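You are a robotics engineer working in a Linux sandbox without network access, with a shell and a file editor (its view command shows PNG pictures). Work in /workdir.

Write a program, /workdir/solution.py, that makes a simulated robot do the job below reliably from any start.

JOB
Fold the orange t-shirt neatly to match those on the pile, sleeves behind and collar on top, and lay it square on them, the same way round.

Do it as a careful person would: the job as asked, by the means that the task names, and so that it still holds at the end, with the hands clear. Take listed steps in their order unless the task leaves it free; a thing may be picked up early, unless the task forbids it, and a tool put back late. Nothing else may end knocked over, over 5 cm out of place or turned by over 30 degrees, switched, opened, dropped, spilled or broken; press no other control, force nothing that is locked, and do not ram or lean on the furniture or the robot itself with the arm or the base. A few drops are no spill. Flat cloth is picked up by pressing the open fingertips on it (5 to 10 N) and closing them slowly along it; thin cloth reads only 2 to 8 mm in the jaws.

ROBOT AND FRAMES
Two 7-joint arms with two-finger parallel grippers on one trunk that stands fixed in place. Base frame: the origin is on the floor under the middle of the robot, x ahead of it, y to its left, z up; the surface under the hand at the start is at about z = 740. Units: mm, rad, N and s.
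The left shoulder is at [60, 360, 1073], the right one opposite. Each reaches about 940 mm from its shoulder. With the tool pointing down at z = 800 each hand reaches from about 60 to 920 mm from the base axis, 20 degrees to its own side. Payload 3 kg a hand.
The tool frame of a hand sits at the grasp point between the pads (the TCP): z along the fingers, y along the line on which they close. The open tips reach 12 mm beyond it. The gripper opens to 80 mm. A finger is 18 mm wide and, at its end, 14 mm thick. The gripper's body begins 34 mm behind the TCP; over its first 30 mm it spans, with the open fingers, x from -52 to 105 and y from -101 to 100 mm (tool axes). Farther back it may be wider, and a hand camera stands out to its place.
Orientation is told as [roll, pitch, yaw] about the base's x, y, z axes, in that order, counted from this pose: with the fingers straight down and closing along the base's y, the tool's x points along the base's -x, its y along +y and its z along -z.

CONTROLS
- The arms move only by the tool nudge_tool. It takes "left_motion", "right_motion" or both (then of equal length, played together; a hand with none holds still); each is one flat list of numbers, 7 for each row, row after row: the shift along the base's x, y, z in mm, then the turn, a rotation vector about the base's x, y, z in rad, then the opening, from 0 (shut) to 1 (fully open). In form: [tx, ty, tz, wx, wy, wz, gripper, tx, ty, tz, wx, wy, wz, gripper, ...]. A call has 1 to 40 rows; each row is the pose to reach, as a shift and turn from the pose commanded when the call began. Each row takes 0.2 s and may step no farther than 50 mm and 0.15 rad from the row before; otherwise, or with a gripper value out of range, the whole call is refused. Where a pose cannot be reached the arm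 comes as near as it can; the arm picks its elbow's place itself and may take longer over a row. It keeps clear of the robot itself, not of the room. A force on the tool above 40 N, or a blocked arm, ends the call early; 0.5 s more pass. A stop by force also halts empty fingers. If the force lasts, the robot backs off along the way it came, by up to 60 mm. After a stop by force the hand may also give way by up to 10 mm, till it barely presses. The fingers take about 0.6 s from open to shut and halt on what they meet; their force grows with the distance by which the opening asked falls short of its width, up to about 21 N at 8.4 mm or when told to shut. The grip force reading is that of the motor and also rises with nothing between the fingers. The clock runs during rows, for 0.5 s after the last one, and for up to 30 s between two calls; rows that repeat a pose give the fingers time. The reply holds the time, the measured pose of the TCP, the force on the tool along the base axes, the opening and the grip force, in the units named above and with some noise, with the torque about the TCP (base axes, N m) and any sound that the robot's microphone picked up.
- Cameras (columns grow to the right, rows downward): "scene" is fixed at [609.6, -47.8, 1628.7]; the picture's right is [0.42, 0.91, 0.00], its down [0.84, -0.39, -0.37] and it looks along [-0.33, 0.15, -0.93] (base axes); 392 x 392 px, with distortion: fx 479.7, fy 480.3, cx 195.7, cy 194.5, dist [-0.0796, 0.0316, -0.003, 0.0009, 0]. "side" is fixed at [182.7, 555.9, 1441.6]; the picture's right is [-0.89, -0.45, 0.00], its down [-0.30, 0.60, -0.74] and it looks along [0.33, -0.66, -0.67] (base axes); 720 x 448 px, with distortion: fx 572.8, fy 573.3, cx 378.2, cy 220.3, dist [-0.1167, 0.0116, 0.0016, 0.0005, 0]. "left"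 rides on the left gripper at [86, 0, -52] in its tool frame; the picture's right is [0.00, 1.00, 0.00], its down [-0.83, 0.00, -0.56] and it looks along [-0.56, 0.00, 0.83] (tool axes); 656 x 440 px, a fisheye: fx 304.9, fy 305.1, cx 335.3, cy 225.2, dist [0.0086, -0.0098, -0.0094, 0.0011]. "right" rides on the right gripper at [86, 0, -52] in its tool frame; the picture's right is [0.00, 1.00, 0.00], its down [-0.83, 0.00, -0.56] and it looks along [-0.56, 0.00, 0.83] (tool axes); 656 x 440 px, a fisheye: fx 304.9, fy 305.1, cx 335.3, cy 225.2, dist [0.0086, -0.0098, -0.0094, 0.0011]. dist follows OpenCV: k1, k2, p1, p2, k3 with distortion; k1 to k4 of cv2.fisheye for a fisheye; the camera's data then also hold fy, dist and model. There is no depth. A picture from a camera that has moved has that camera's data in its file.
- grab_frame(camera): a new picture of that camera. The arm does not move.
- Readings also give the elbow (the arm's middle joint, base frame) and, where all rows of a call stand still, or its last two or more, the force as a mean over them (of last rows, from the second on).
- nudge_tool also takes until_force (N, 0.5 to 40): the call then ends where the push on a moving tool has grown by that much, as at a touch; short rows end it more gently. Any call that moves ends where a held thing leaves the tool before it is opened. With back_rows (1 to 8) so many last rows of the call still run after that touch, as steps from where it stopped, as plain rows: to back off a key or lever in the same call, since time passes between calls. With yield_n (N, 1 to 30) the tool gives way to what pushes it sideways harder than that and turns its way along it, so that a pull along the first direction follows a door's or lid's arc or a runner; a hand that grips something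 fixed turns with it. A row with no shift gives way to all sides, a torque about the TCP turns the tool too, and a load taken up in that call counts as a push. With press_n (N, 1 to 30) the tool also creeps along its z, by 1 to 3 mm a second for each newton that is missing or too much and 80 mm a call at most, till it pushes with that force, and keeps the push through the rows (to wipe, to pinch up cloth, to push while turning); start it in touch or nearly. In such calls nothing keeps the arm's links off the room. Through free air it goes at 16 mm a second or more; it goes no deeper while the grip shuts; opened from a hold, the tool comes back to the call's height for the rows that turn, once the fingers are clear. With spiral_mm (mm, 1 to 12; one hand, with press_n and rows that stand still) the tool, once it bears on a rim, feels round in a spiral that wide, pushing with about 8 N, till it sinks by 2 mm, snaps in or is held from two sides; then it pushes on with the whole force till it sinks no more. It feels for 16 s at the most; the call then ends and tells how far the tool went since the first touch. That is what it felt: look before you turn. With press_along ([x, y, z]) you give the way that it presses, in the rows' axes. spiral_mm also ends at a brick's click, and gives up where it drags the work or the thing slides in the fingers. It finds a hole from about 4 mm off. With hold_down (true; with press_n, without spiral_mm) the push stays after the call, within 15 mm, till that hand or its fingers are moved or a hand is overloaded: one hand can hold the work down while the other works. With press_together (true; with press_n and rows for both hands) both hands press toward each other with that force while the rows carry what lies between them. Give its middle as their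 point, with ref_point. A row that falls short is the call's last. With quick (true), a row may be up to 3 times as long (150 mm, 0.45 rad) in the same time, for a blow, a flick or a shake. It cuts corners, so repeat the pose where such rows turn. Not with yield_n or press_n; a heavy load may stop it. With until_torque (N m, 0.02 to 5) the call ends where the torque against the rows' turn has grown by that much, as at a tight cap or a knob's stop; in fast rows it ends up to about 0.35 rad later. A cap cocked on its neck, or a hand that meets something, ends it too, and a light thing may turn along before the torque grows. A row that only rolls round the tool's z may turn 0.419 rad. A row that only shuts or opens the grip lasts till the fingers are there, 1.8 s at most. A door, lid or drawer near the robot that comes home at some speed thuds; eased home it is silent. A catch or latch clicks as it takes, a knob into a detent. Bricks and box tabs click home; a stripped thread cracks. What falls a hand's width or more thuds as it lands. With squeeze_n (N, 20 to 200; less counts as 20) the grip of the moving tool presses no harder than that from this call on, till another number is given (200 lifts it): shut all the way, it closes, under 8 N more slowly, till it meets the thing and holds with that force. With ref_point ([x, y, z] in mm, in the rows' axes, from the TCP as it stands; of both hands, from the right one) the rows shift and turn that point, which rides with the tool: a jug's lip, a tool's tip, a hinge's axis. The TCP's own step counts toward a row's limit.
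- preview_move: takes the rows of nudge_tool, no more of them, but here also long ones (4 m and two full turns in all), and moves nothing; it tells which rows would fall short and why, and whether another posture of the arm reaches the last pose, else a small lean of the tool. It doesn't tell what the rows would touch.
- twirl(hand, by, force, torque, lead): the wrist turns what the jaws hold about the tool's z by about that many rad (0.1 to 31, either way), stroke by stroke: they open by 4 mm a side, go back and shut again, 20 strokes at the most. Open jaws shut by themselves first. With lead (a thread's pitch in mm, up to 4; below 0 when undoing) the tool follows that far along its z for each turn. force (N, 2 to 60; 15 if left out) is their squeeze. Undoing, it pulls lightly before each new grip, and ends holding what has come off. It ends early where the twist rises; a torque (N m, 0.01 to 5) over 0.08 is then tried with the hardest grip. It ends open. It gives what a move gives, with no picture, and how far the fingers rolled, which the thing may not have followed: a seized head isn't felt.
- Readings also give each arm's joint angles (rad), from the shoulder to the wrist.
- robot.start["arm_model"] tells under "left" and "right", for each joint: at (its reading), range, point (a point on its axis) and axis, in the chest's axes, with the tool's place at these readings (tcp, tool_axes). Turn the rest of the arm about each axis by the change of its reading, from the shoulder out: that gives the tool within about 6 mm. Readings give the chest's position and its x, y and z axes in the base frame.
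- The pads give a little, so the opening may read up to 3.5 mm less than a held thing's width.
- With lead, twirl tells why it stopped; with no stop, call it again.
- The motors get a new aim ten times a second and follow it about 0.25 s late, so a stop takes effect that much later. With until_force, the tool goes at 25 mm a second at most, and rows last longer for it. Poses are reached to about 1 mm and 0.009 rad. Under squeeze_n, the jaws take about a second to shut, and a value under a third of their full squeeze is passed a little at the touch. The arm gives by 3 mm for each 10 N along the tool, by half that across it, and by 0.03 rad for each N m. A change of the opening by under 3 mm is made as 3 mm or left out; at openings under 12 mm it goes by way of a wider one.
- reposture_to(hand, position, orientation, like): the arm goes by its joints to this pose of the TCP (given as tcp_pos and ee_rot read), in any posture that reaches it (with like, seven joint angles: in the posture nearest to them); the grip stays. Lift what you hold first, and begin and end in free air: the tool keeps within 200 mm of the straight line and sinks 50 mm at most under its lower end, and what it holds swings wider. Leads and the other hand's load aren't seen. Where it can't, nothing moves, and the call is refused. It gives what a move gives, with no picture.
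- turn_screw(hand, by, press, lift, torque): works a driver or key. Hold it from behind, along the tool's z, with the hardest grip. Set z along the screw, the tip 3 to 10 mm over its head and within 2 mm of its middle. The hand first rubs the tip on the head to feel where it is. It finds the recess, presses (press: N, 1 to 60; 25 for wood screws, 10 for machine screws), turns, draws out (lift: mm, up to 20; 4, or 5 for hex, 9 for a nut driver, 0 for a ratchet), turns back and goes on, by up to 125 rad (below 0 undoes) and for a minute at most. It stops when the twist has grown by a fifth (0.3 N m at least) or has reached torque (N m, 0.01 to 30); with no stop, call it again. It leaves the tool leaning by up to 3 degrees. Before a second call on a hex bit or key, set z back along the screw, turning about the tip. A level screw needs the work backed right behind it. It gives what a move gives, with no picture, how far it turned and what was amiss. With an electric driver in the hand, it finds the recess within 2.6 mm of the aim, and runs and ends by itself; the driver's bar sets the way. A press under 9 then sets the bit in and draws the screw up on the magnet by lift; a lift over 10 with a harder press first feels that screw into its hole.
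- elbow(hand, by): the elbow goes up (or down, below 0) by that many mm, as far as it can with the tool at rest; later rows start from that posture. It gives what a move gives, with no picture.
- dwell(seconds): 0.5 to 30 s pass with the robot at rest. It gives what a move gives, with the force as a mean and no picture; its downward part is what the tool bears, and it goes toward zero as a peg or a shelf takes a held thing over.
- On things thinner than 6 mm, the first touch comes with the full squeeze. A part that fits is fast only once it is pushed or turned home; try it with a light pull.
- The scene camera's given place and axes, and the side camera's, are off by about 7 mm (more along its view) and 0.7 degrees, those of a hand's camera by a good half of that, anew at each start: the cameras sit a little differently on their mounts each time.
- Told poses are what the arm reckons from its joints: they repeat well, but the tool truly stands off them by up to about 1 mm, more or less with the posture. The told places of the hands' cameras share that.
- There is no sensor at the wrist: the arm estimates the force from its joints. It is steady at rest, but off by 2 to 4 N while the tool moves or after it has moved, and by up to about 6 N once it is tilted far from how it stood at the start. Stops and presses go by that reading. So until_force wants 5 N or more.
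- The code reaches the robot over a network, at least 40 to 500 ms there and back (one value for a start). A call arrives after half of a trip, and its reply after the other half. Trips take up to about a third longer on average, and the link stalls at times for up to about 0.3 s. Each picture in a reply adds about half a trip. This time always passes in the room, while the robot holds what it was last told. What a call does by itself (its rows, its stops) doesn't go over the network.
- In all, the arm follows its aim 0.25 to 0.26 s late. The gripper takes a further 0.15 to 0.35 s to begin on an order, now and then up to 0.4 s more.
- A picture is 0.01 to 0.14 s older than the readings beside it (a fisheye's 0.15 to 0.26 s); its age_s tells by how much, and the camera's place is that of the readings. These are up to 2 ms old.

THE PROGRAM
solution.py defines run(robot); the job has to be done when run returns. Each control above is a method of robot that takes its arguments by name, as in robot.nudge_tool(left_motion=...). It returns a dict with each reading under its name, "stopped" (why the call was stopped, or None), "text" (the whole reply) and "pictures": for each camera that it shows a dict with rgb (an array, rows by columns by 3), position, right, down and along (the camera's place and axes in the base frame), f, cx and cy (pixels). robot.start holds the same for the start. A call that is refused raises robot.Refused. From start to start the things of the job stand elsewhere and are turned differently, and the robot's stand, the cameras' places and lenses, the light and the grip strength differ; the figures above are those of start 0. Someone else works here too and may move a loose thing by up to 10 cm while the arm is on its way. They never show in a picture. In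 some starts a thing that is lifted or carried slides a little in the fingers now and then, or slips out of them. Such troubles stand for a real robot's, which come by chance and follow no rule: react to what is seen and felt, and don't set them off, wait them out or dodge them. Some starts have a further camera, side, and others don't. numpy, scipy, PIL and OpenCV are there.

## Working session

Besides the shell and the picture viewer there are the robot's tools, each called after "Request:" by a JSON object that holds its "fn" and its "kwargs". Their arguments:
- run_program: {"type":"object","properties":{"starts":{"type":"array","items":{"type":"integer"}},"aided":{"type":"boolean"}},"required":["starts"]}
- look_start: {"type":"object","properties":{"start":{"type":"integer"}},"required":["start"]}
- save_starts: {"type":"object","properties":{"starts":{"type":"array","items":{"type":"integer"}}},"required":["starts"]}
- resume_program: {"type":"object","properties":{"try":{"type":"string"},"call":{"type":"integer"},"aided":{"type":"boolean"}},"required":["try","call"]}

Start 0 reads:
time: 0.0
left_tcp_pos: [484.0, 286.2, 1079.9]
left_ee_rot: [0.0, 0.0, 0.002]
left_wrist_force: [0.0, 0.0, 0.0]
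left_wrist_torque: [0.0, 0.0, 0.0]
left_grip_width: 79.9
left_grip_force: 0.0
left_joint angles: [0.066, -0.363, 0.099, 2.429, 0.04, 1.073, 0.141]
left_elbow: [24.1, 354.0, 1398.0]
right_tcp_pos: [550.8, -160.7, 1065.5]
right_ee_rot: [0.0, 0.0, 0.0]
right_wrist_force: [0.0, 0.0, 0.0]
right_wrist_torque: [0.0, 0.0, 0.0]
right_grip_width: 79.9
right_grip_force: 0.0
right_joint angles: [0.307, -0.047, 0.077, 2.14, 0.003, 1.049, 0.382]
right_elbow: [122.0, -334.1, 1393.0]
chest position: [0.1, -0.1, 1073.0]
chest axes: [[1.0, 0.0004, 0.0], [-0.0004, 1.0, 0.0], [0.0, 0.0, 1.0]]
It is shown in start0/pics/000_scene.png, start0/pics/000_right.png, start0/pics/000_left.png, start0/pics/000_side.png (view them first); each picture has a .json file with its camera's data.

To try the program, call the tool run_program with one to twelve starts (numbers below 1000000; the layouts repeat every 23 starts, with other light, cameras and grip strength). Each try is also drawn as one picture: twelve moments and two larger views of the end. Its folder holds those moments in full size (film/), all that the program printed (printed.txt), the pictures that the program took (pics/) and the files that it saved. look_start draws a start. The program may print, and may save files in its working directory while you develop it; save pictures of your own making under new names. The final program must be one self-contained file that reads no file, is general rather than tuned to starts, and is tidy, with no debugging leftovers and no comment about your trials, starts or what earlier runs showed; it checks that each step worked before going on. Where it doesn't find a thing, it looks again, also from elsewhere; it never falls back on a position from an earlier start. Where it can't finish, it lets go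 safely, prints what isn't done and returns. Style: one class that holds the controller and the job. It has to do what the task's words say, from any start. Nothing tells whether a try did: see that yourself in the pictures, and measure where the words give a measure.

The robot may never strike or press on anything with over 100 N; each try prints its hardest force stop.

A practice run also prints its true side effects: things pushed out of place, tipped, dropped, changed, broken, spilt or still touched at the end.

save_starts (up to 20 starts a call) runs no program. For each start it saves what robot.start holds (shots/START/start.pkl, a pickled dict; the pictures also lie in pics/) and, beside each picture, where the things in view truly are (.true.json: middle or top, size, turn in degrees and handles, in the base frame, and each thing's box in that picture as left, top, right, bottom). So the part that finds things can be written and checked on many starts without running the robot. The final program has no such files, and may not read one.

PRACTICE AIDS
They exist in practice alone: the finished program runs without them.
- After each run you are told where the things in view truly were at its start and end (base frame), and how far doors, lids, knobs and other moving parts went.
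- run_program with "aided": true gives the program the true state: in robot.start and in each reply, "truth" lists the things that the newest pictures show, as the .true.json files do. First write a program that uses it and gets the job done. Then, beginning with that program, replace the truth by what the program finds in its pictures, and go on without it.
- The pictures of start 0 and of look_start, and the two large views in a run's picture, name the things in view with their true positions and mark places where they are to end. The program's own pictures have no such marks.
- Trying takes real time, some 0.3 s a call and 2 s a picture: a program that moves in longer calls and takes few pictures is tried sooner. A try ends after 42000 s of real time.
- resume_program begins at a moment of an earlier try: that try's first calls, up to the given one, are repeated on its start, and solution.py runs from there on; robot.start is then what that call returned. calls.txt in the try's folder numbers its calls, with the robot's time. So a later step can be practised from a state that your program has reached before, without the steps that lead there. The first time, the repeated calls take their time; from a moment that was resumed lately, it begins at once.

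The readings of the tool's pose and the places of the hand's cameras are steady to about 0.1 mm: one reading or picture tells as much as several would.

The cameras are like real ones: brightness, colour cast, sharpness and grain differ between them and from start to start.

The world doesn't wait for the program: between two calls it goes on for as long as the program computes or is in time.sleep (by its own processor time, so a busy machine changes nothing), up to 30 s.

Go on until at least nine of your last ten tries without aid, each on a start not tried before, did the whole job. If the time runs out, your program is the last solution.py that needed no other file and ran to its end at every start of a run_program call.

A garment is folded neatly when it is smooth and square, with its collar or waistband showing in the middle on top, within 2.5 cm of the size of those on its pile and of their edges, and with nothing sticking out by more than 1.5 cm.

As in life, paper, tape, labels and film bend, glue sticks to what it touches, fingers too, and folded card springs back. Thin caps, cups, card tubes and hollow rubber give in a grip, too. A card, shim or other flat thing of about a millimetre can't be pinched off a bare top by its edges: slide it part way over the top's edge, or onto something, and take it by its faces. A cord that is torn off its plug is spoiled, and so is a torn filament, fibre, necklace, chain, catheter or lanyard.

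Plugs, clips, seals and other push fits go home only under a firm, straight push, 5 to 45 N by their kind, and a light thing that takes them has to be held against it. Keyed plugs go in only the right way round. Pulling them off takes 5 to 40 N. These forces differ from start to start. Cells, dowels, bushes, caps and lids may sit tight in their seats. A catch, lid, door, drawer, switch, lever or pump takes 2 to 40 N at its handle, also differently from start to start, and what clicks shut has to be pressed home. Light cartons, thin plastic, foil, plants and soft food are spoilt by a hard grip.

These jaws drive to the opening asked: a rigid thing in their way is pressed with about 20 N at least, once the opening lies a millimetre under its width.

```bash
cd /workdir; ls -laR . | head -50; cat start0/pics/*.json; nproc; free -g; python3 -c "import cv2, numpy, scipy; print(cv2.__version__, numpy.__version__, scipy.__version__)"
```

```text
.:
total 16
drwxr-xr-x  4 agent agent 4096 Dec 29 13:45 .
drwxr-xr-x 22 root  root  4096 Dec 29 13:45 ..
drwxr-xr-x  2 agent agent 4096 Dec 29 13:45 pics
drwxr-xr-x  3 agent agent 4096 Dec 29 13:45 start0

./pics:
total 8
drwxr-xr-x 2 agent agent 4096 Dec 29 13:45 .
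drwxr-xr-x 4 agent agent 4096 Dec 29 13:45 ..

./start0:
total 12
drwxr-xr-x 3 agent agent 4096 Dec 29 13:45 .
drwxr-xr-x 4 agent agent 4096 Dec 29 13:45 ..
drwxr-xr-x 2 agent agent 4096 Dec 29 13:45 pics

./start0/pics:
total 1232
drwxr-xr-x 2 agent agent   4096 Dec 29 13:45 .
drwxr-xr-x 3 agent agent   4096 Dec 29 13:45 ..
-rw-r--r-- 1 agent agent    270 Jan  1  1970 000_left.json
-rw-r--r-- 1 agent agent 299216 Jan  1  1970 000_left.png
-rw-r--r-- 1 agent agent    269 Jan  1  1970 000_right.json
-rw-r--r-- 1 agent agent 309713 Jan  1  1970 000_right.png
-rw-r--r-- 1 agent agent    271 Jan  1  1970 000_scene.json
-rw-r--r-- 1 agent agent 192280 Jan  1  1970 000_scene.png
-rw-r--r-- 1 agent agent    274 Jan  1  1970 000_side.json
-rw-r--r-- 1 agent agent 429123 Jan  1  1970 000_side.png
{"position": [397.9, 286.1, 1132.2], "right": [-0.0021, 1.0, 0.0007], "down": [0.8268, 0.0013, 0.5625], "along": [0.5625, 0.0017, -0.8268], "f": 304.9, "cx": 335.3, "cy": 225.2, "fy": 305.1, "dist": [0.0086, -0.0098, -0.0094, 0.0011], "model": "fisheye", "age_s": 0.168}{"position": [464.5, -160.8, 1117.3], "right": [-0.0009, 1.0, -0.0], "down": [0.8267, 0.0008, 0.5627], "along": [0.5627, 0.0005, -0.8267], "f": 304.9, "cx": 335.3, "cy": 225.2, "fy": 305.1, "dist": [0.0086, -0.0098, -0.0094, 0.0011], "model": "fisheye", "age_s": 0.243}{"position": [609.6, -47.8, 1628.7], "right": [0.4196, 0.9077, 0.0], "down": [0.8444, -0.3903, -0.367], "along": [-0.3332, 0.154, -0.9302], "f": 479.7, "cx": 195.7, "cy": 194.5, "fy": 480.3, "dist": [-0.0796, 0.0316, -0.003, 0.0009, 0], "model": "radial", "age_s": 0.059}{"position": [182.7, 555.9, 1441.6], "right": [-0.8942, -0.4476, 0.0], "down": [-0.3006, 0.6005, -0.741], "along": [0.3317, -0.6626, -0.6715], "f": 572.8, "cx": 378.2, "cy": 220.3, "fy": 573.3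, "dist": [-0.1167, 0.0116, 0.0016, 0.0005, 0], "model": "radial", "age_s": 0.071}2
               total        used        free      shared  buff/cache   available
Mem:               3           0           3           0           0           3
Swap:              0           0           0
4.12.0 2.3.5 1.16.1
```

View /workdir/start0/pics/000_scene.png

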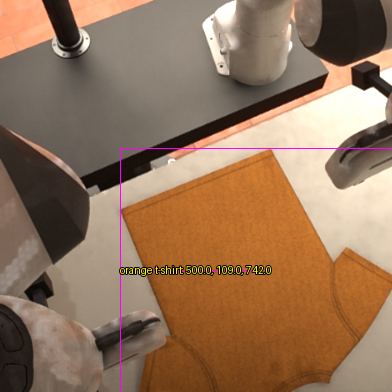

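View /workdir/start0/pics/000_side.png

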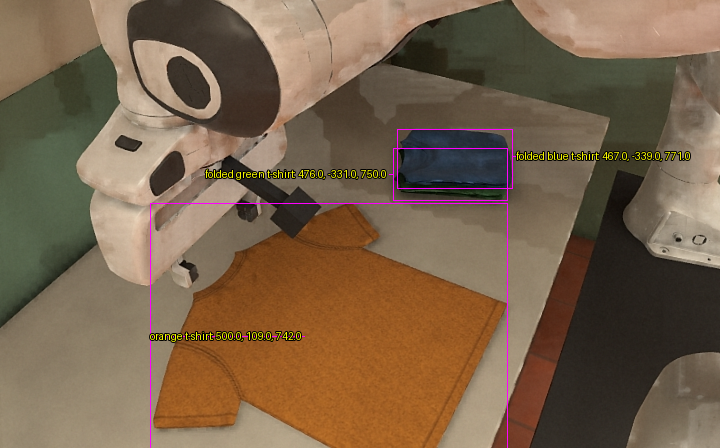

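View /workdir/start0/pics/000_left.png

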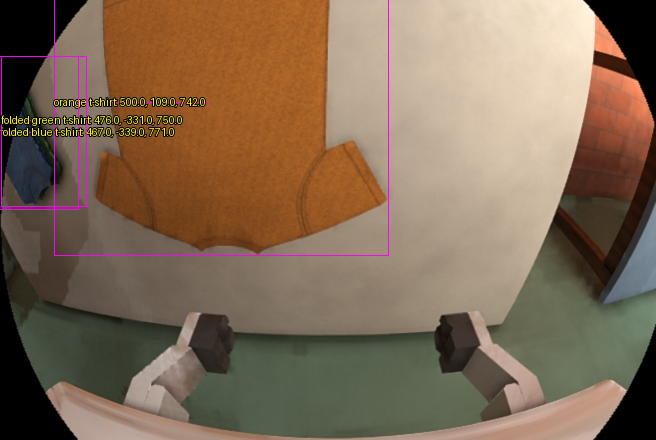

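View /workdir/start0/pics/000_right.png

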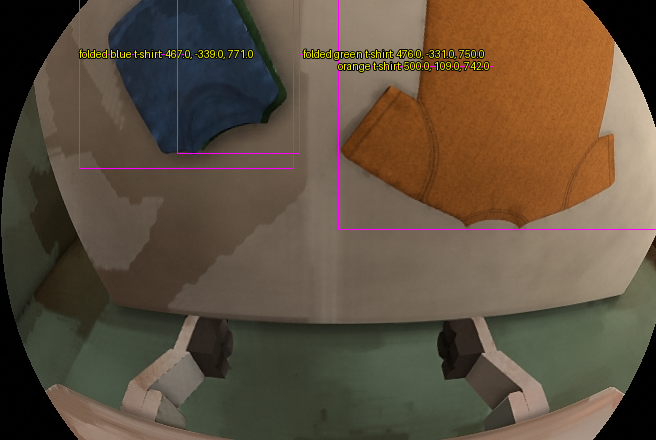

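Request:
{"fn": "save_starts", "kwargs": {"starts": [0,1,2,3,4,5,6,7,8,9,10,11]}}

```text
shots/0: start.pkl, pics/000_scene.true.json, pics/000_right.true.json, pics/000_left.true.json, pics/000_side.true.json
shots/1: start.pkl, pics/000_scene.true.json, pics/000_right.true.json, pics/000_left.true.json, pics/000_side.true.json
shots/2: start.pkl, pics/000_scene.true.json, pics/000_right.true.json, pics/000_left.true.json, pics/000_side.true.json
shots/3: start.pkl, pics/000_scene.true.json, pics/000_right.true.json, pics/000_left.true.json, pics/000_side.true.json
shots/4: start.pkl, pics/000_scene.true.json, pics/000_right.true.json, pics/000_left.true.json, pics/000_side.true.json
shots/5: start.pkl, pics/000_scene.true.json, pics/000_right.true.json, pics/000_left.true.json, pics/000_side.true.json
shots/6: start.pkl, pics/000_scene.true.json, pics/000_right.true.json, pics/000_left.true.json, pics/000_side.true.json
shots/7: start.pkl, pics/000_scene.true.json, pics/000_right.true.json, pics/000_left.true.json, pics/000_side.true.json
shots/8: start.pkl, pics/000_scene.true.json, pics/000_right.true.json, pics/000_left.true.json, pics/000_side.true.json
shots/9: start.pkl, pics/000_scene.true.json, pics/000_right.true.json, pics/000_left.true.json, pics/000_side.true.json
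shots/10: start.pkl, pics/000_scene.true.json, pics/000_right.true.json, pics/000_left.true.json, pics/000_side.true.json
shots/11: start.pkl, pics/000_scene.true.json, pics/000_right.true.json, pics/000_left.true.json, pics/000_side.true.json
```

```bash
cd /workdir; ls shots/1/pics; cat shots/0/pics/000_right.true.json; echo; python3 -c "
import pickle,json
s=pickle.load(open('shots/0/start.pkl','rb'))
for k,v in s.items():
    if k=='pictures':
        for c,p in v.items(): print(c,{a:(b if a!='rgb' else b.shape) for a,b in p.items()})
    else: print(k,repr(v))
import glob
for i in range(12):
    d={}
    for f in glob.glob(f'shots/{i}/pics/*.true.json'):
        t=json.load(open(f))
        for o in (t if isinstance(t,list) else t.get('things',t)):
            d[o['name']]={k:v for k,v in o.items() if k not in('box','name')}
    s=pickle.load(open(f'shots/{i}/start.pkl','rb'))
    print(i,s['left_tcp_pos'],s['right_tcp_pos'],s['chest position'])
    for k,v in d.items(): print('   ',k,v)
"
```

```text
000_left.json
000_left.png
000_left.true.json
000_right.json
000_right.png
000_right.true.json
000_scene.json
000_scene.png
000_scene.true.json
000_side.json
000_side.png
000_side.true.json
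{"time_s": 0.0, "things": [{"name": "orange t-shirt", "centre": [500.0, 109.0, 742.0], "corners": [[263.0, -50.0, 742.0], [607.0, -147.0, 743.0], [623.0, 358.0, 743.0], [274.0, 283.0, 742.0]], "top_z": 749.0, "own_corners": [[263.0, -50.0, 742.0], [274.0, 283.0, 742.0], [623.0, 358.0, 743.0], [607.0, -147.0, 743.0]], "lies_open": 1.0, "neck": [703.0, 103.0, 742.0], "box": [338, -98, 674, 229]}, {"name": "folded blue t-shirt", "centre": [467.0, -339.0, 771.0], "size": [189.0, 229.0, 21.0], "yaw": -69.0, "tilt": 0, "foot_top_z": [761.0, 782.0], "box": [79, -54, 293, 168]}, {"name": "folded green t-shirt", "centre": [476.0, -331.0, 750.0], "size": [189.0, 229.0, 21.0], "yaw": -71.0, "tilt": 0, "foot_top_z": [738.0, 762.0], "box": [177, -46, 299, 153]}]}
stopped None
text 'time: 0.0\nleft_tcp_pos: [484.0, 286.2, 1079.9]\nleft_ee_rot: [0.0, 0.0, 0.002]\nleft_wrist_force: [0.0, 0.0, 0.0]\nleft_wrist_torque: [0.0, 0.0, 0.0]\nleft_grip_width: 79.9\nleft_grip_force: 0.0\nleft_joint angles: [0.066, -0.363, 0.099, 2.429, 0.04, 1.073, 0.141]\nleft_elbow: [24.1, 354.0, 1398.0]\nright_tcp_pos: [550.8, -160.7, 1065.5]\nright_ee_rot: [0.0, 0.0, 0.0]\nright_wrist_force: [0.0, 0.0, 0.0]\nright_wrist_torque: [0.0, 0.0, 0.0]\nright_grip_width: 79.9\nright_grip_force: 0.0\nright_joint angles: [0.307, -0.047, 0.077, 2.14, 0.003, 1.049, 0.382]\nright_elbow: [122.0, -334.1, 1393.0]\nchest position: [0.1, -0.1, 1073.0]\nchest axes: [[1.0, 0.0004, 0.0], [-0.0004, 1.0, 0.0], [0.0, 0.0, 1.0]]'
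time 0.0
left_tcp_pos [484.0, 286.2, 1079.9]
left_ee_rot [0.0, 0.0, 0.002]
left_wrist_force [0.0, 0.0, 0.0]
left_wrist_torque [0.0, 0.0, 0.0]
left_grip_width 79.9
left_grip_force 0.0
left_joint angles [0.066, -0.363, 0.099, 2.429, 0.04, 1.073, 0.141]
left_elbow [24.1, 354.0, 1398.0]
right_tcp_pos [550.8, -160.7, 1065.5]
right_ee_rot [0.0, 0.0, 0.0]
right_wrist_force [0.0, 0.0, 0.0]
right_wrist_torque [0.0, 0.0, 0.0]
right_grip_width 79.9
right_grip_force 0.0
right_joint angles [0.307, -0.047, 0.077, 2.14, 0.003, 1.049, 0.382]
right_elbow [122.0, -334.1, 1393.0]
chest position [0.1, -0.1, 1073.0]
chest axes [[1.0, 0.0004, 0.0], [-0.0004, 1.0, 0.0], [0.0, 0.0, 1.0]]
scene {'position': array([ 609.6,  -47.8, 1628.7]), 'right': array([0.4196, 0.9077, 0.    ]), 'down': array([ 0.8444, -0.3903, -0.367 ]), 'along': array([-0.3332,  0.154 , -0.9302]), 'f': 479.7, 'cx': 195.7, 'cy': 194.5, 'fy': 480.3, 'dist': array([-0.0796,  0.0316, -0.003 ,  0.0009,  0.    ]), 'model': 'radial', 'age_s': 0.059, 'rgb': (392, 392, 3)}
right {'position': array([ 464.5, -160.8, 1117.3]), 'right': array([-9.e-04,  1.e+00, -0.e+00]), 'down': array([8.267e-01, 8.000e-04, 5.627e-01]), 'along': array([ 5.627e-01,  5.000e-04, -8.267e-01]), 'f': 304.9, 'cx': 335.3, 'cy': 225.2, 'fy': 305.1, 'dist': array([ 0.0086, -0.0098, -0.0094,  0.0011]), 'model': 'fisheye', 'age_s': 0.243, 'rgb': (440, 656, 3)}
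left {'position': array([ 397.9,  286.1, 1132.2]), 'right': array([-2.1e-03,  1.0e+00,  7.0e-04]), 'down': array([0.8268, 0.0013, 0.5625]), 'along': array([ 0.5625,  0.0017, -0.8268]), 'f': 304.9, 'cx': 335.3, 'cy': 225.2, 'fy': 305.1, 'dist': array([ 0.0086, -0.0098, -0.0094,  0.0011]), 'model': 'fisheye', 'age_s': 0.168, 'rgb': (440, 656, 3)}
side {'position': array([ 182.7,  555.9, 1441.6]), 'right': array([-0.8942, -0.4476,  0.    ]), 'down': array([-0.3006,  0.6005, -0.741 ]), 'along': array([ 0.3317, -0.6626, -0.6715]), 'f': 572.8, 'cx': 378.2, 'cy': 220.3, 'fy': 573.3, 'dist': array([-0.1167,  0.0116,  0.0016,  0.0005,  0.    ]), 'model': 'radial', 'age_s': 0.071, 'rgb': (448, 720, 3)}
arm_model {'left': {'at': [0.06667, -0.36233, 0.09913, 2.4288, 0.03997, 1.0739, 0.14155], 'range': [[-2.86234, 2.86234], [-1.72788, 1.72788], [-2.86234, 2.86234], [0.10472, 3.03687], [-2.86234, 2.86234], [-0.57596, 3.12414], [-3.64774, 2.07694]], 'point': [[60.0, 360.0, 0.0], [60.0, 360.0, 0.0], [-51.8, 367.5, 295.5], [24.3, 354.2, 324.6], [397.0, 298.2, 213.9], [397.0, 298.2, 213.9], [484.1, 285.9, 106.9]], 'axis': [[0.0, 0.0, -1.0], [0.0667, 0.9978, 0.0], [0.3537, -0.0236, -0.9351], [0.1587, 0.9867, 0.0351], [-0.8704, 0.123, 0.4768], [0.1399, 0.9902, 0.0], [0.0002, 0.0, 1.0]], 'slides': [False, False, False, False, False, False, False], 'tcp': [484.1, 285.9, 6.9], 'tool_axes': [[-1.0, -0.0012, 0.0002], [-0.0012, 1.0, 0.0], [-0.0002, 0.0, -1.0]]}, 'right': {'at': [0.30735, -0.04712, 0.07749, 2.1396, 0.00367, 1.04894, 0.38293], 'range': [[-2.86234, 2.86234], [-1.72788, 1.72788], [-2.86234, 2.86234], [0.10472, 3.03687], [-2.86234, 2.86234], [-0.57596, 3.12414], [-3.64774, 2.07694]], 'point': [[60.0, -360.0, 0.0], [60.0, -360.0, 0.0], [45.8, -364.5, 315.6], [122.2, -333.6, 319.5], [469.0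, -193.6, 199.6], [469.0, -193.6, 199.6], [550.7, -160.7, 92.6]], 'axis': [[0.0, 0.0, 1.0], [-0.3025, 0.9531, 0.0], [-0.0449, -0.0142, 0.9989], [-0.3754, 0.9269, -0.0036], [0.8042, 0.3237, -0.4985], [-0.3737, 0.9276, -0.0005], [0.0002, -0.0005, -1.0]], 'slides': [False, False, False, False, False, False, False], 'tcp': [550.7, -160.8, -7.4], 'tool_axes': [[-1.0, 0.0, -0.0002], [0.0, 1.0, -0.0005], [0.0002, -0.0005, -1.0]]}}
0 [484.0, 286.2, 1079.9] [550.8, -160.7, 1065.5] [0.1, -0.1, 1073.0]
    orange t-shirt {'centre': [500.0, 109.0, 742.0], 'corners': [[263.0, -50.0, 742.0], [607.0, -147.0, 743.0], [623.0, 358.0, 743.0], [274.0, 283.0, 742.0]], 'top_z': 749.0, 'own_corners': [[263.0, -50.0, 742.0], [274.0, 283.0, 742.0], [623.0, 358.0, 743.0], [607.0, -147.0, 743.0]], 'lies_open': 1.0, 'neck': [703.0, 103.0, 742.0]}
    folded blue t-shirt {'centre': [467.0, -339.0, 771.0], 'size': [189.0, 229.0, 21.0], 'yaw': -69.0, 'tilt': 0, 'foot_top_z': [761.0, 782.0]}
    folded green t-shirt {'centre': [476.0, -331.0, 750.0], 'size': [189.0, 229.0, 21.0], 'yaw': -71.0, 'tilt': 0, 'foot_top_z': [738.0, 762.0]}
1 [537.0, 307.6, 1051.2] [572.1, -185.7, 1071.1] [0.1, -0.1, 1073.0]
    orange t-shirt {'centre': [594.0, 85.0, 742.0], 'corners': [[342.0, 218.0, 742.0], [388.0, -112.0, 742.0], [743.0, -149.0, 743.0], [672.0, 351.0, 743.0]], 'top_z': 749.0, 'own_corners': [[388.0, -112.0, 742.0], [342.0, 218.0, 742.0], [672.0, 351.0, 743.0], [743.0, -149.0, 743.0]], 'lies_open': 1.0, 'neck': [795.0, 113.0, 742.0]}
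    folded blue t-shirt {'centre': [568.0, -337.0, 771.0], 'size': [189.0, 229.0, 21.0], 'yaw': -92.0, 'tilt': 0, 'foot_top_z': [761.0, 782.0]}
    folded green t-shirt {'centre': [578.0, -336.0, 750.0], 'size': [189.0, 229.0, 21.0], 'yaw': -95.0, 'tilt': 0, 'foot_top_z': [738.0, 762.0]}
2 [464.8, 329.7, 977.9] [478.2, -81.1, 1056.3] [0.0, -0.0, 1072.9]
    orange t-shirt {'centre': [537.0, 111.0, 742.0], 'corners': [[297.0, 265.0, 742.0], [314.0, -68.0, 742.0], [664.0, -135.0, 743.0], [639.0, 368.0, 743.0]], 'top_z': 750.0, 'own_corners': [[314.0, -68.0, 742.0], [297.0, 265.0, 742.0], [639.0, 368.0, 743.0], [664.0, -135.0, 743.0]], 'lies_open': 1.0, 'neck': [740.0, 121.0, 742.0]}
    folded blue t-shirt {'centre': [422.0, -352.0, 771.0], 'size': [189.0, 229.0, 21.0], 'yaw': -88.0, 'tilt': 0, 'foot_top_z': [761.0, 782.0]}
    folded green t-shirt {'centre': [432.0, -348.0, 750.0], 'size': [189.0, 229.0, 21.0], 'yaw': -91.0, 'tilt': 0, 'foot_top_z': [738.0, 762.0]}
3 [551.5, 149.7, 982.3] [578.5, -218.6, 1039.3] [-0.0, 0.0, 1073.1]
    orange t-shirt {'centre': [553.0, -1.0, 742.0], 'corners': [[299.0, 129.0, 742.0], [349.0, -201.0, 742.0], [705.0, -233.0, 743.0], [628.0, 266.0, 743.0]], 'top_z': 748.0, 'own_corners': [[349.0, -201.0, 742.0], [299.0, 129.0, 742.0], [628.0, 266.0, 743.0], [705.0, -233.0, 743.0]], 'lies_open': 1.0, 'neck': [753.0, 30.0, 742.0]}
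    folded blue t-shirt {'centre': [511.0, -443.0, 771.0], 'size': [189.0, 229.0, 21.0], 'yaw': -101.0, 'tilt': 0, 'foot_top_z': [761.0, 782.0]}
    folded green t-shirt {'centre': [521.0, -445.0, 750.0], 'size': [189.0, 229.0, 21.0], 'yaw': -104.0, 'tilt': 0, 'foot_top_z': [738.0, 762.0]}
4 [524.5, 192.6, 980.5] [483.7, -194.2, 983.3] [-0.0, 0.1, 1072.9]
    orange t-shirt {'centre': [477.0, 34.0, 742.0], 'corners': [[223.0, 163.0, 742.0], [274.0, -166.0, 742.0], [630.0, -198.0, 743.0], [551.0, 301.0, 743.0]], 'top_z': 748.0, 'own_corners': [[274.0, -166.0, 742.0], [223.0, 163.0, 742.0], [551.0, 301.0, 743.0], [630.0, -198.0, 743.0]], 'lies_open': 1.0, 'neck': [677.0, 65.0, 742.0]}
    folded blue t-shirt {'centre': [497.0, -422.0, 771.0], 'size': [189.0, 229.0, 21.0], 'yaw': -111.0, 'tilt': 0, 'foot_top_z': [761.0, 782.0]}
    folded green t-shirt {'centre': [507.0, -419.0, 750.0], 'size': [189.0, 229.0, 21.0], 'yaw': -113.0, 'tilt': 0, 'foot_top_z': [738.0, 762.0]}
5 [530.9, 172.8, 1023.3] [592.3, -217.8, 1017.3] [0.0, 0.0, 1072.9]
    orange t-shirt {'centre': [548.0, 44.0, 742.0], 'corners': [[282.0, 147.0, 742.0], [365.0, -175.0, 742.0], [722.0, -172.0, 743.0], [596.0, 316.0, 743.0]], 'top_z': 748.0, 'own_corners': [[365.0, -175.0, 742.0], [282.0, 147.0, 742.0], [596.0, 316.0, 743.0], [722.0, -172.0, 743.0]], 'lies_open': 1.0, 'neck': [744.0, 94.0, 742.0]}
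    folded blue t-shirt {'centre': [556.0, -402.0, 771.0], 'size': [189.0, 229.0, 21.0], 'yaw': -63.0, 'tilt': 0, 'foot_top_z': [761.0, 782.0]}
    folded green t-shirt {'centre': [562.0, -398.0, 750.0], 'size': [189.0, 229.0, 21.0], 'yaw': -65.0, 'tilt': 0, 'foot_top_z': [738.0, 762.0]}
6 [543.8, 358.0, 1059.4] [600.2, -133.7, 1028.2] [-0.1, 0.1, 1073.1]
    orange t-shirt {'centre': [549.0, 120.0, 742.0], 'corners': [[319.0, 289.0, 742.0], [316.0, -44.0, 742.0], [662.0, -133.0, 743.0], [666.0, 372.0, 743.0]], 'top_z': 748.0, 'own_corners': [[316.0, -44.0, 742.0], [319.0, 289.0, 742.0], [666.0, 372.0, 743.0], [662.0, -133.0, 743.0]], 'lies_open': 1.0, 'neck': [752.0, 118.0, 742.0]}
    folded blue t-shirt {'centre': [399.0, -344.0, 771.0], 'size': [189.0, 229.0, 21.0], 'yaw': -78.0, 'tilt': 0, 'foot_top_z': [761.0, 782.0]}
    folded green t-shirt {'centre': [410.0, -332.0, 750.0], 'size': [189.0, 229.0, 21.0], 'yaw': -81.0, 'tilt': 0, 'foot_top_z': [738.0, 762.0]}
7 [512.5, 286.2, 1014.4] [582.8, -174.4, 1068.1] [0.0, 0.0, 1073.0]
    orange t-shirt {'centre': [574.0, 95.0, 742.0], 'corners': [[335.0, -60.0, 742.0], [677.0, -163.0, 743.0], [701.0, 341.0, 743.0], [351.0, 272.0, 742.0]], 'top_z': 748.0, 'own_corners': [[335.0, -60.0, 742.0], [351.0, 272.0, 742.0], [701.0, 341.0, 743.0], [677.0, -163.0, 743.0]], 'lies_open': 1.0, 'neck': [777.0, 85.0, 742.0]}
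    folded blue t-shirt {'centre': [525.0, -375.0, 771.0], 'size': [189.0, 229.0, 21.0], 'yaw': -66.0, 'tilt': 0, 'foot_top_z': [761.0, 782.0]}
    folded green t-shirt {'centre': [533.0, -369.0, 750.0], 'size': [189.0, 229.0, 21.0], 'yaw': -68.0, 'tilt': 0, 'foot_top_z': [738.0, 762.0]}
8 [612.0, 193.4, 1047.5] [515.9, -269.0, 1072.2] [-0.0, 0.0, 1072.7]
    orange t-shirt {'centre': [569.0, -68.0, 742.0], 'corners': [[325.0, 79.0, 742.0], [352.0, -253.0, 742.0], [704.0, -311.0, 743.0], [663.0, 192.0, 743.0]], 'top_z': 748.0, 'own_corners': [[352.0, -253.0, 742.0], [325.0, 79.0, 742.0], [663.0, 192.0, 743.0], [704.0, -311.0, 743.0]], 'lies_open': 1.0, 'neck': [771.0, -52.0, 742.0]}
    folded blue t-shirt {'centre': [601.0, -464.0, 771.0], 'size': [189.0, 229.0, 21.0], 'yaw': -65.0, 'tilt': 0, 'foot_top_z': [761.0, 782.0]}
    folded green t-shirt {'centre': [608.0, -458.0, 750.0], 'size': [189.0, 229.0, 21.0], 'yaw': -68.0, 'tilt': 0, 'foot_top_z': [738.0, 762.0]}
9 [478.1, 260.6, 1044.9] [659.6, -196.9, 1009.2] [-0.0, 0.2, 1073.1]
    orange t-shirt {'centre': [582.0, 53.0, 742.0], 'corners': [[313.0, 148.0, 742.0], [406.0, -172.0, 742.0], [763.0, -157.0, 743.0], [622.0, 327.0, 743.0]], 'top_z': 748.0, 'own_corners': [[406.0, -172.0, 742.0], [313.0, 148.0, 742.0], [622.0, 327.0, 743.0], [763.0, -157.0, 743.0]], 'lies_open': 1.0, 'neck': [777.0, 110.0, 742.0]}
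    folded blue t-shirt {'centre': [559.0, -418.0, 771.0], 'size': [189.0, 229.0, 21.0], 'yaw': -92.0, 'tilt': 0, 'foot_top_z': [761.0, 782.0]}
    folded green t-shirt {'centre': [569.0, -418.0, 750.0], 'size': [189.0, 229.0, 21.0], 'yaw': -95.0, 'tilt': 0, 'foot_top_z': [738.0, 762.0]}
10 [564.0, 241.5, 1058.4] [619.0, -312.3, 1051.2] [0.1, 0.1, 1073.0]
    orange t-shirt {'centre': [513.0, 39.0, 742.0], 'corners': [[267.0, -105.0, 742.0], [603.0, -224.0, 743.0], [651.0, 279.0, 743.0], [298.0, 226.0, 742.0]], 'top_z': 748.0, 'own_corners': [[267.0, -105.0, 742.0], [298.0, 226.0, 742.0], [651.0, 279.0, 743.0], [603.0, -224.0, 743.0]], 'lies_open': 1.0, 'neck': [715.0, 19.0, 742.0]}
    folded blue t-shirt {'centre': [443.0, -367.0, 771.0], 'size': [189.0, 229.0, 21.0], 'yaw': -97.0, 'tilt': 0, 'foot_top_z': [761.0, 782.0]}
    folded green t-shirt {'centre': [453.0, -370.0, 750.0], 'size': [189.0, 229.0, 21.0], 'yaw': -99.0, 'tilt': 0, 'foot_top_z': [738.0, 762.0]}
11 [512.6, 165.7, 994.1] [592.4, -332.1, 1069.2] [0.1, 0.0, 1073.0]
    orange t-shirt {'centre': [498.0, 36.0, 742.0], 'corners': [[244.0, 166.0, 742.0], [294.0, -164.0, 742.0], [650.0, -196.0, 743.0], [573.0, 303.0, 743.0]], 'top_z': 748.0, 'own_corners': [[294.0, -164.0, 742.0], [244.0, 166.0, 742.0], [573.0, 303.0, 743.0], [650.0, -196.0, 743.0]], 'lies_open': 1.0, 'neck': [698.0, 67.0, 742.0]}
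    folded blue t-shirt {'centre': [379.0, -379.0, 771.0], 'size': [189.0, 229.0, 21.0], 'yaw': -89.0, 'tilt': 0, 'foot_top_z': [761.0, 782.0]}
    folded green t-shirt {'centre': [389.0, -375.0, 750.0], 'size': [189.0, 229.0, 21.0], 'yaw': -91.0, 'tilt': 0, 'foot_top_z': [738.0, 762.0]}
```

Request:
{"fn": "save_starts", "kwargs": {"starts": [12,13,14,15,16,17,18,19,20,21,22]}}

```text
shots/12: start.pkl, pics/000_scene.true.json, pics/000_right.true.json, pics/000_left.true.json, pics/000_side.true.json
shots/13: start.pkl, pics/000_scene.true.json, pics/000_right.true.json, pics/000_left.true.json, pics/000_side.true.json
shots/14: start.pkl, pics/000_scene.true.json, pics/000_right.true.json, pics/000_left.true.json, pics/000_side.true.json
shots/15: start.pkl, pics/000_scene.true.json, pics/000_right.true.json, pics/000_left.true.json, pics/000_side.true.json
shots/16: start.pkl, pics/000_scene.true.json, pics/000_right.true.json, pics/000_left.true.json, pics/000_side.true.json
shots/17: start.pkl, pics/000_scene.true.json, pics/000_right.true.json, pics/000_left.true.json, pics/000_side.true.json
shots/18: start.pkl, pics/000_scene.true.json, pics/000_right.true.json, pics/000_left.true.json, pics/000_side.true.json
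shots/19: start.pkl, pics/000_scene.true.json, pics/000_right.true.json, pics/000_left.true.json, pics/000_side.true.json
shots/20: start.pkl, pics/000_scene.true.json, pics/000_right.true.json, pics/000_left.true.json, pics/000_side.true.json
shots/21: start.pkl, pics/000_scene.true.json, pics/000_right.true.json, pics/000_left.true.json, pics/000_side.true.json
shots/22: start.pkl, pics/000_scene.true.json, pics/000_right.true.json, pics/000_left.true.json, pics/000_side.true.json
```

```bash
cd /workdir; mkdir -p dev; cat > dev/sheet.py <<'E'
import sys,cv2,numpy as np,os
def sheet(files,out,cols,w=None,labels=None):
    ims=[]
    for i,f in enumerate(files):
        im=cv2.imread(f) if isinstance(f,str) else f
        if im is None: im=np.zeros((100,100,3),np.uint8)
        if w: im=cv2.resize(im,(w,int(im.shape[0]*w/im.shape[1])),interpolation=cv2.INTER_AREA)
        im=im.copy()
        l=labels[i] if labels else (f[-28:] if isinstance(f,str) else str(i))
        cv2.putText(im,l,(3,14),cv2.FONT_HERSHEY_SIMPLEX,0.45,(0,255,255),1)
        ims.append(im)
    H=max(i.shape[0] for i in ims);W=max(i.shape[1] for i in ims)
    rows=(len(ims)+cols-1)//cols
    S=np.zeros((rows*H,cols*W,3),np.uint8)
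    for k,im in enumerate(ims):
        r,c=divmod(k,cols);S[r*H:r*H+im.shape[0],c*W:c*W+im.shape[1]]=im
    cv2.imwrite(out,S)
if __name__=='__main__':
    sheet(sys.argv[4:],sys.argv[1],int(sys.argv[2]),int(sys.argv[3]) or None)
E
python3 dev/sheet.py dev/s1.png 4 440 $(for i in 0 1 2 3 4 5 6 7 8 9 10 11; do echo shots/$i/pics/000_right.png; done)
python3 dev/sheet.py dev/s2.png 4 392 $(for i in 0 1 2 3 4 5 6 7 8 9 10 11; do echo shots/$i/pics/000_scene.png; done)
```

```text
(no output)
```

View /workdir/dev/s1.png

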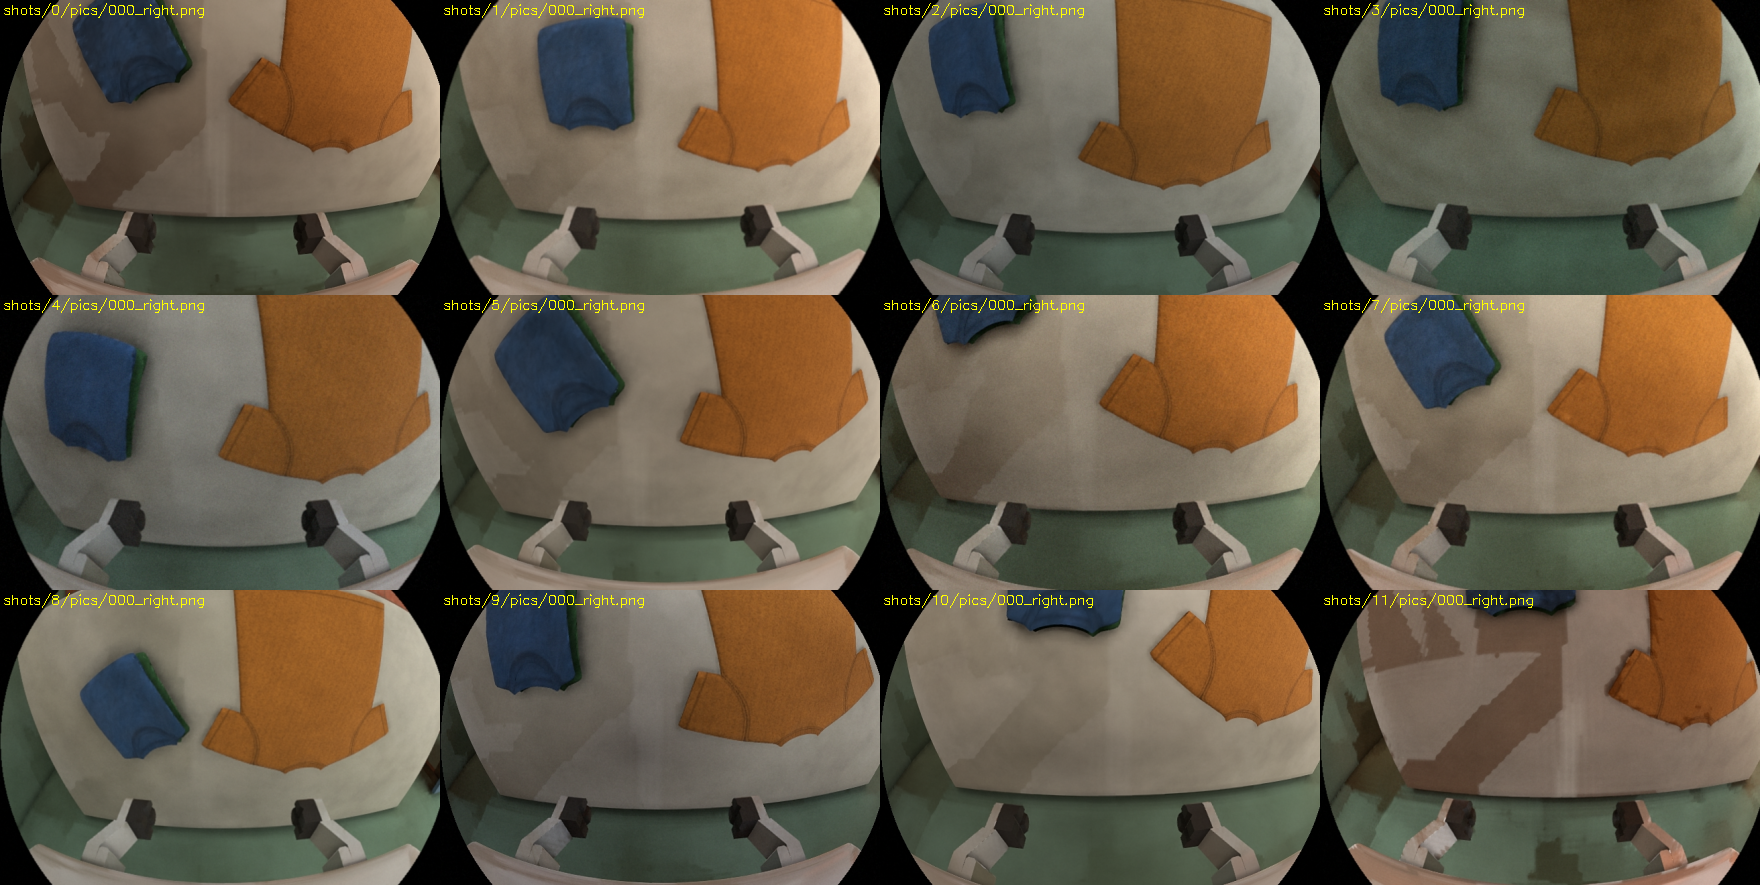

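View /workdir/dev/s2.png

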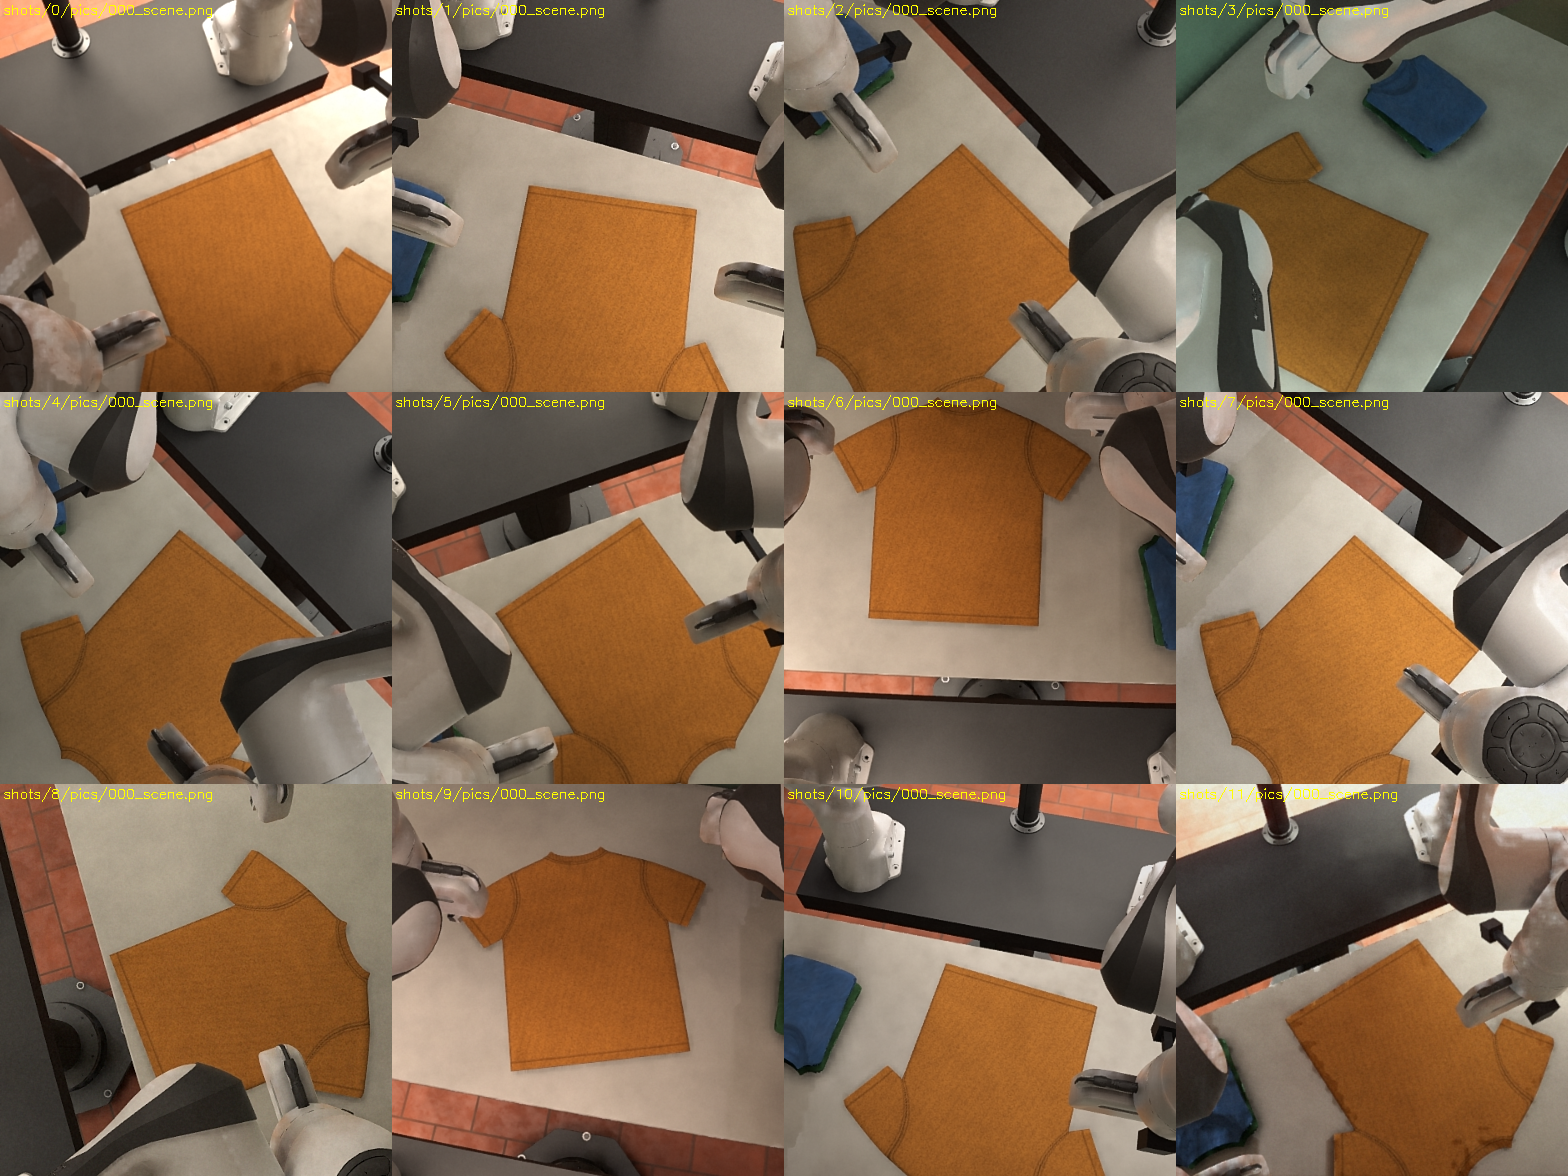

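```bash
cd /workdir; python3 -c "
import pickle,json,glob,numpy as np
for i in range(23):
    d={}
    for f in glob.glob(f'shots/{i}/pics/*.true.json'):
        for o in json.load(open(f))['things']: d[o['name']]=o
    s=pickle.load(open(f'shots/{i}/start.pkl','rb'))
    o=d['orange t-shirt']; c=np.array(o['own_corners']); ax=np.array(o['neck'])-(c[0]+c[1])/2
    print(i,o['centre'][:2],'ang %.0f L %.0f W %.0f S %.0f'%(np.degrees(np.arctan2(ax[1],ax[0])),np.linalg.norm(ax),np.linalg.norm(c[0]-c[1]),np.linalg.norm(c[2]-c[3])),[(k[7:-8],v['centre'],v['yaw'],v['size']) for k,v in d.items() if k[0]=='f'], list(s['pictures']), s['pictures']['left']['rgb'].shape, s['pictures']['left']['f'])
"
```

```text
0 [500.0, 109.0] ang -2 L 435 W 333 S 505 [('blue', [467.0, -339.0, 771.0], -69.0, [189.0, 229.0, 21.0]), ('green', [476.0, -331.0, 750.0], -71.0, [189.0, 229.0, 21.0])] ['scene', 'right', 'left', 'side'] (440, 656, 3) 304.9
1 [594.0, 85.0] ang 8 L 434 W 333 S 505 [('blue', [568.0, -337.0, 771.0], -92.0, [189.0, 229.0, 21.0]), ('green', [578.0, -336.0, 750.0], -95.0, [189.0, 229.0, 21.0])] ['scene', 'right', 'left', 'side'] (440, 656, 3) 304.9
2 [537.0, 111.0] ang 3 L 435 W 333 S 504 [('blue', [422.0, -352.0, 771.0], -88.0, [189.0, 229.0, 21.0]), ('green', [432.0, -348.0, 750.0], -91.0, [189.0, 229.0, 21.0])] ['scene', 'right', 'left', 'side'] (440, 656, 3) 304.9
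3 [553.0, -1.0] ang 9 L 434 W 334 S 505 [('blue', [511.0, -443.0, 771.0], -101.0, [189.0, 229.0, 21.0]), ('green', [521.0, -445.0, 750.0], -104.0, [189.0, 229.0, 21.0])] ['scene', 'right', 'left', 'side'] (440, 656, 3) 304.9
4 [477.0, 34.0] ang 9 L 434 W 333 S 505 [('blue', [497.0, -422.0, 771.0], -111.0, [189.0, 229.0, 21.0]), ('green', [507.0, -419.0, 750.0], -113.0, [189.0, 229.0, 21.0])] ['scene', 'right', 'left', 'side'] (440, 656, 3) 304.9
5 [548.0, 44.0] ang 14 L 434 W 333 S 504 [('blue', [556.0, -402.0, 771.0], -63.0, [189.0, 229.0, 21.0]), ('green', [562.0, -398.0, 750.0], -65.0, [189.0, 229.0, 21.0])] ['scene', 'right', 'left', 'side'] (440, 656, 3) 304.9
6 [549.0, 120.0] ang -1 L 435 W 333 S 505 [('blue', [399.0, -344.0, 771.0], -78.0, [189.0, 229.0, 21.0]), ('green', [410.0, -332.0, 750.0], -81.0, [189.0, 229.0, 21.0])] ['scene', 'right', 'left', 'side'] (440, 656, 3) 304.9
7 [574.0, 95.0] ang -3 L 435 W 332 S 505 [('blue', [525.0, -375.0, 771.0], -66.0, [189.0, 229.0, 21.0]), ('green', [533.0, -369.0, 750.0], -68.0, [189.0, 229.0, 21.0])] ['scene', 'right', 'left', 'side'] (440, 656, 3) 304.9
8 [569.0, -68.0] ang 5 L 434 W 333 S 505 [('blue', [601.0, -464.0, 771.0], -65.0, [189.0, 229.0, 21.0]), ('green', [608.0, -458.0, 750.0], -68.0, [189.0, 229.0, 21.0])] ['scene', 'right', 'left', 'side'] (440, 656, 3) 304.9
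9 [582.0, 53.0] ang 16 L 435 W 333 S 504 [('blue', [559.0, -418.0, 771.0], -92.0, [189.0, 229.0, 21.0]), ('green', [569.0, -418.0, 750.0], -95.0, [189.0, 229.0, 21.0])] ['scene', 'right', 'left', 'side'] (440, 656, 3) 304.9
10 [513.0, 39.0] ang -5 L 434 W 332 S 505 [('blue', [443.0, -367.0, 771.0], -97.0, [189.0, 229.0, 21.0]), ('green', [453.0, -370.0, 750.0], -99.0, [189.0, 229.0, 21.0])] ['scene', 'right', 'left', 'side'] (440, 656, 3) 304.9
11 [498.0, 36.0] ang 9 L 434 W 334 S 505 [('blue', [379.0, -379.0, 771.0], -89.0, [189.0, 229.0, 21.0]), ('green', [389.0, -375.0, 750.0], -91.0, [189.0, 229.0, 21.0])] ['scene', 'right', 'left', 'side'] (440, 656, 3) 304.9
12 [505.0, 12.0] ang 1 L 435 W 333 S 505 [('blue', [402.0, -403.0, 771.0], -119.0, [189.0, 229.0, 21.0]), ('green', [410.0, -399.0, 750.0], -121.0, [189.0, 229.0, 21.0])] ['scene', 'right', 'left', 'side'] (440, 656, 3) 304.9
13 [489.0, 11.0] ang 8 L 435 W 332 S 505 [('blue', [456.0, -445.0, 771.0], -115.0, [189.0, 229.0, 21.0]), ('green', [465.0, -440.0, 750.0], -118.0, [189.0, 229.0, 21.0])] ['scene', 'right', 'left', 'side'] (440, 656, 3) 304.9
14 [501.0, -34.0] ang 12 L 434 W 333 S 504 [('blue', [415.0, -462.0, 771.0], -85.0, [189.0, 229.0, 21.0]), ('green', [427.0, -455.0, 750.0], -87.0, [189.0, 229.0, 21.0])] ['scene', 'right', 'left', 'side'] (440, 656, 3) 304.9
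15 [531.0, 38.0] ang -5 L 434 W 333 S 504 [('blue', [515.0, -392.0, 771.0], -104.0, [189.0, 229.0, 21.0]), ('green', [524.0, -393.0, 750.0], -106.0, [189.0, 229.0, 21.0])] ['scene', 'right', 'left', 'side'] (440, 656, 3) 304.9
16 [490.0, 52.0] ang 5 L 434 W 333 S 505 [('blue', [397.0, -381.0, 771.0], -67.0, [189.0, 229.0, 21.0]), ('green', [404.0, -374.0, 750.0], -70.0, [189.0, 229.0, 21.0])] ['scene', 'right', 'left', 'side'] (440, 656, 3) 304.9
17 [542.0, 16.0] ang 19 L 434 W 333 S 504 [('blue', [376.0, -429.0, 771.0], -75.0, [189.0, 229.0, 21.0]), ('green', [386.0, -417.0, 750.0], -78.0, [189.0, 229.0, 21.0])] ['scene', 'right', 'left', 'side'] (440, 656, 3) 304.9
18 [573.0, -57.0] ang 8 L 435 W 332 S 505 [('blue', [605.0, -445.0, 771.0], -92.0, [189.0, 229.0, 21.0]), ('green', [615.0, -444.0, 750.0], -95.0, [189.0, 229.0, 21.0])] ['scene', 'right', 'left', 'side'] (440, 656, 3) 304.9
19 [503.0, 24.0] ang 6 L 435 W 333 S 505 [('blue', [529.0, -427.0, 771.0], -58.0, [189.0, 229.0, 21.0]), ('green', [534.0, -421.0, 750.0], -61.0, [189.0, 229.0, 21.0])] ['scene', 'right', 'left', 'side'] (440, 656, 3) 304.9
20 [539.0, 34.0] ang 9 L 435 W 333 S 505 [('blue', [379.0, -380.0, 771.0], -87.0, [189.0, 229.0, 21.0]), ('green', [390.0, -374.0, 750.0], -90.0, [189.0, 229.0, 21.0])] ['scene', 'right', 'left', 'side'] (440, 656, 3) 304.9
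21 [525.0, 33.0] ang 1 L 435 W 332 S 504 [('blue', [426.0, -367.0, 771.0], -88.0, [189.0, 229.0, 21.0]), ('green', [436.0, -362.0, 750.0], -91.0, [189.0, 229.0, 21.0])] ['scene', 'right', 'left', 'side'] (440, 656, 3) 304.9
22 [552.0, 154.0] ang -3 L 435 W 333 S 505 [('blue', [567.0, -346.0, 771.0], -100.0, [189.0, 229.0, 21.0]), ('green', [577.0, -348.0, 750.0], -103.0, [189.0, 229.0, 21.0])] ['scene', 'right', 'left', 'side'] (440, 656, 3) 304.9
```

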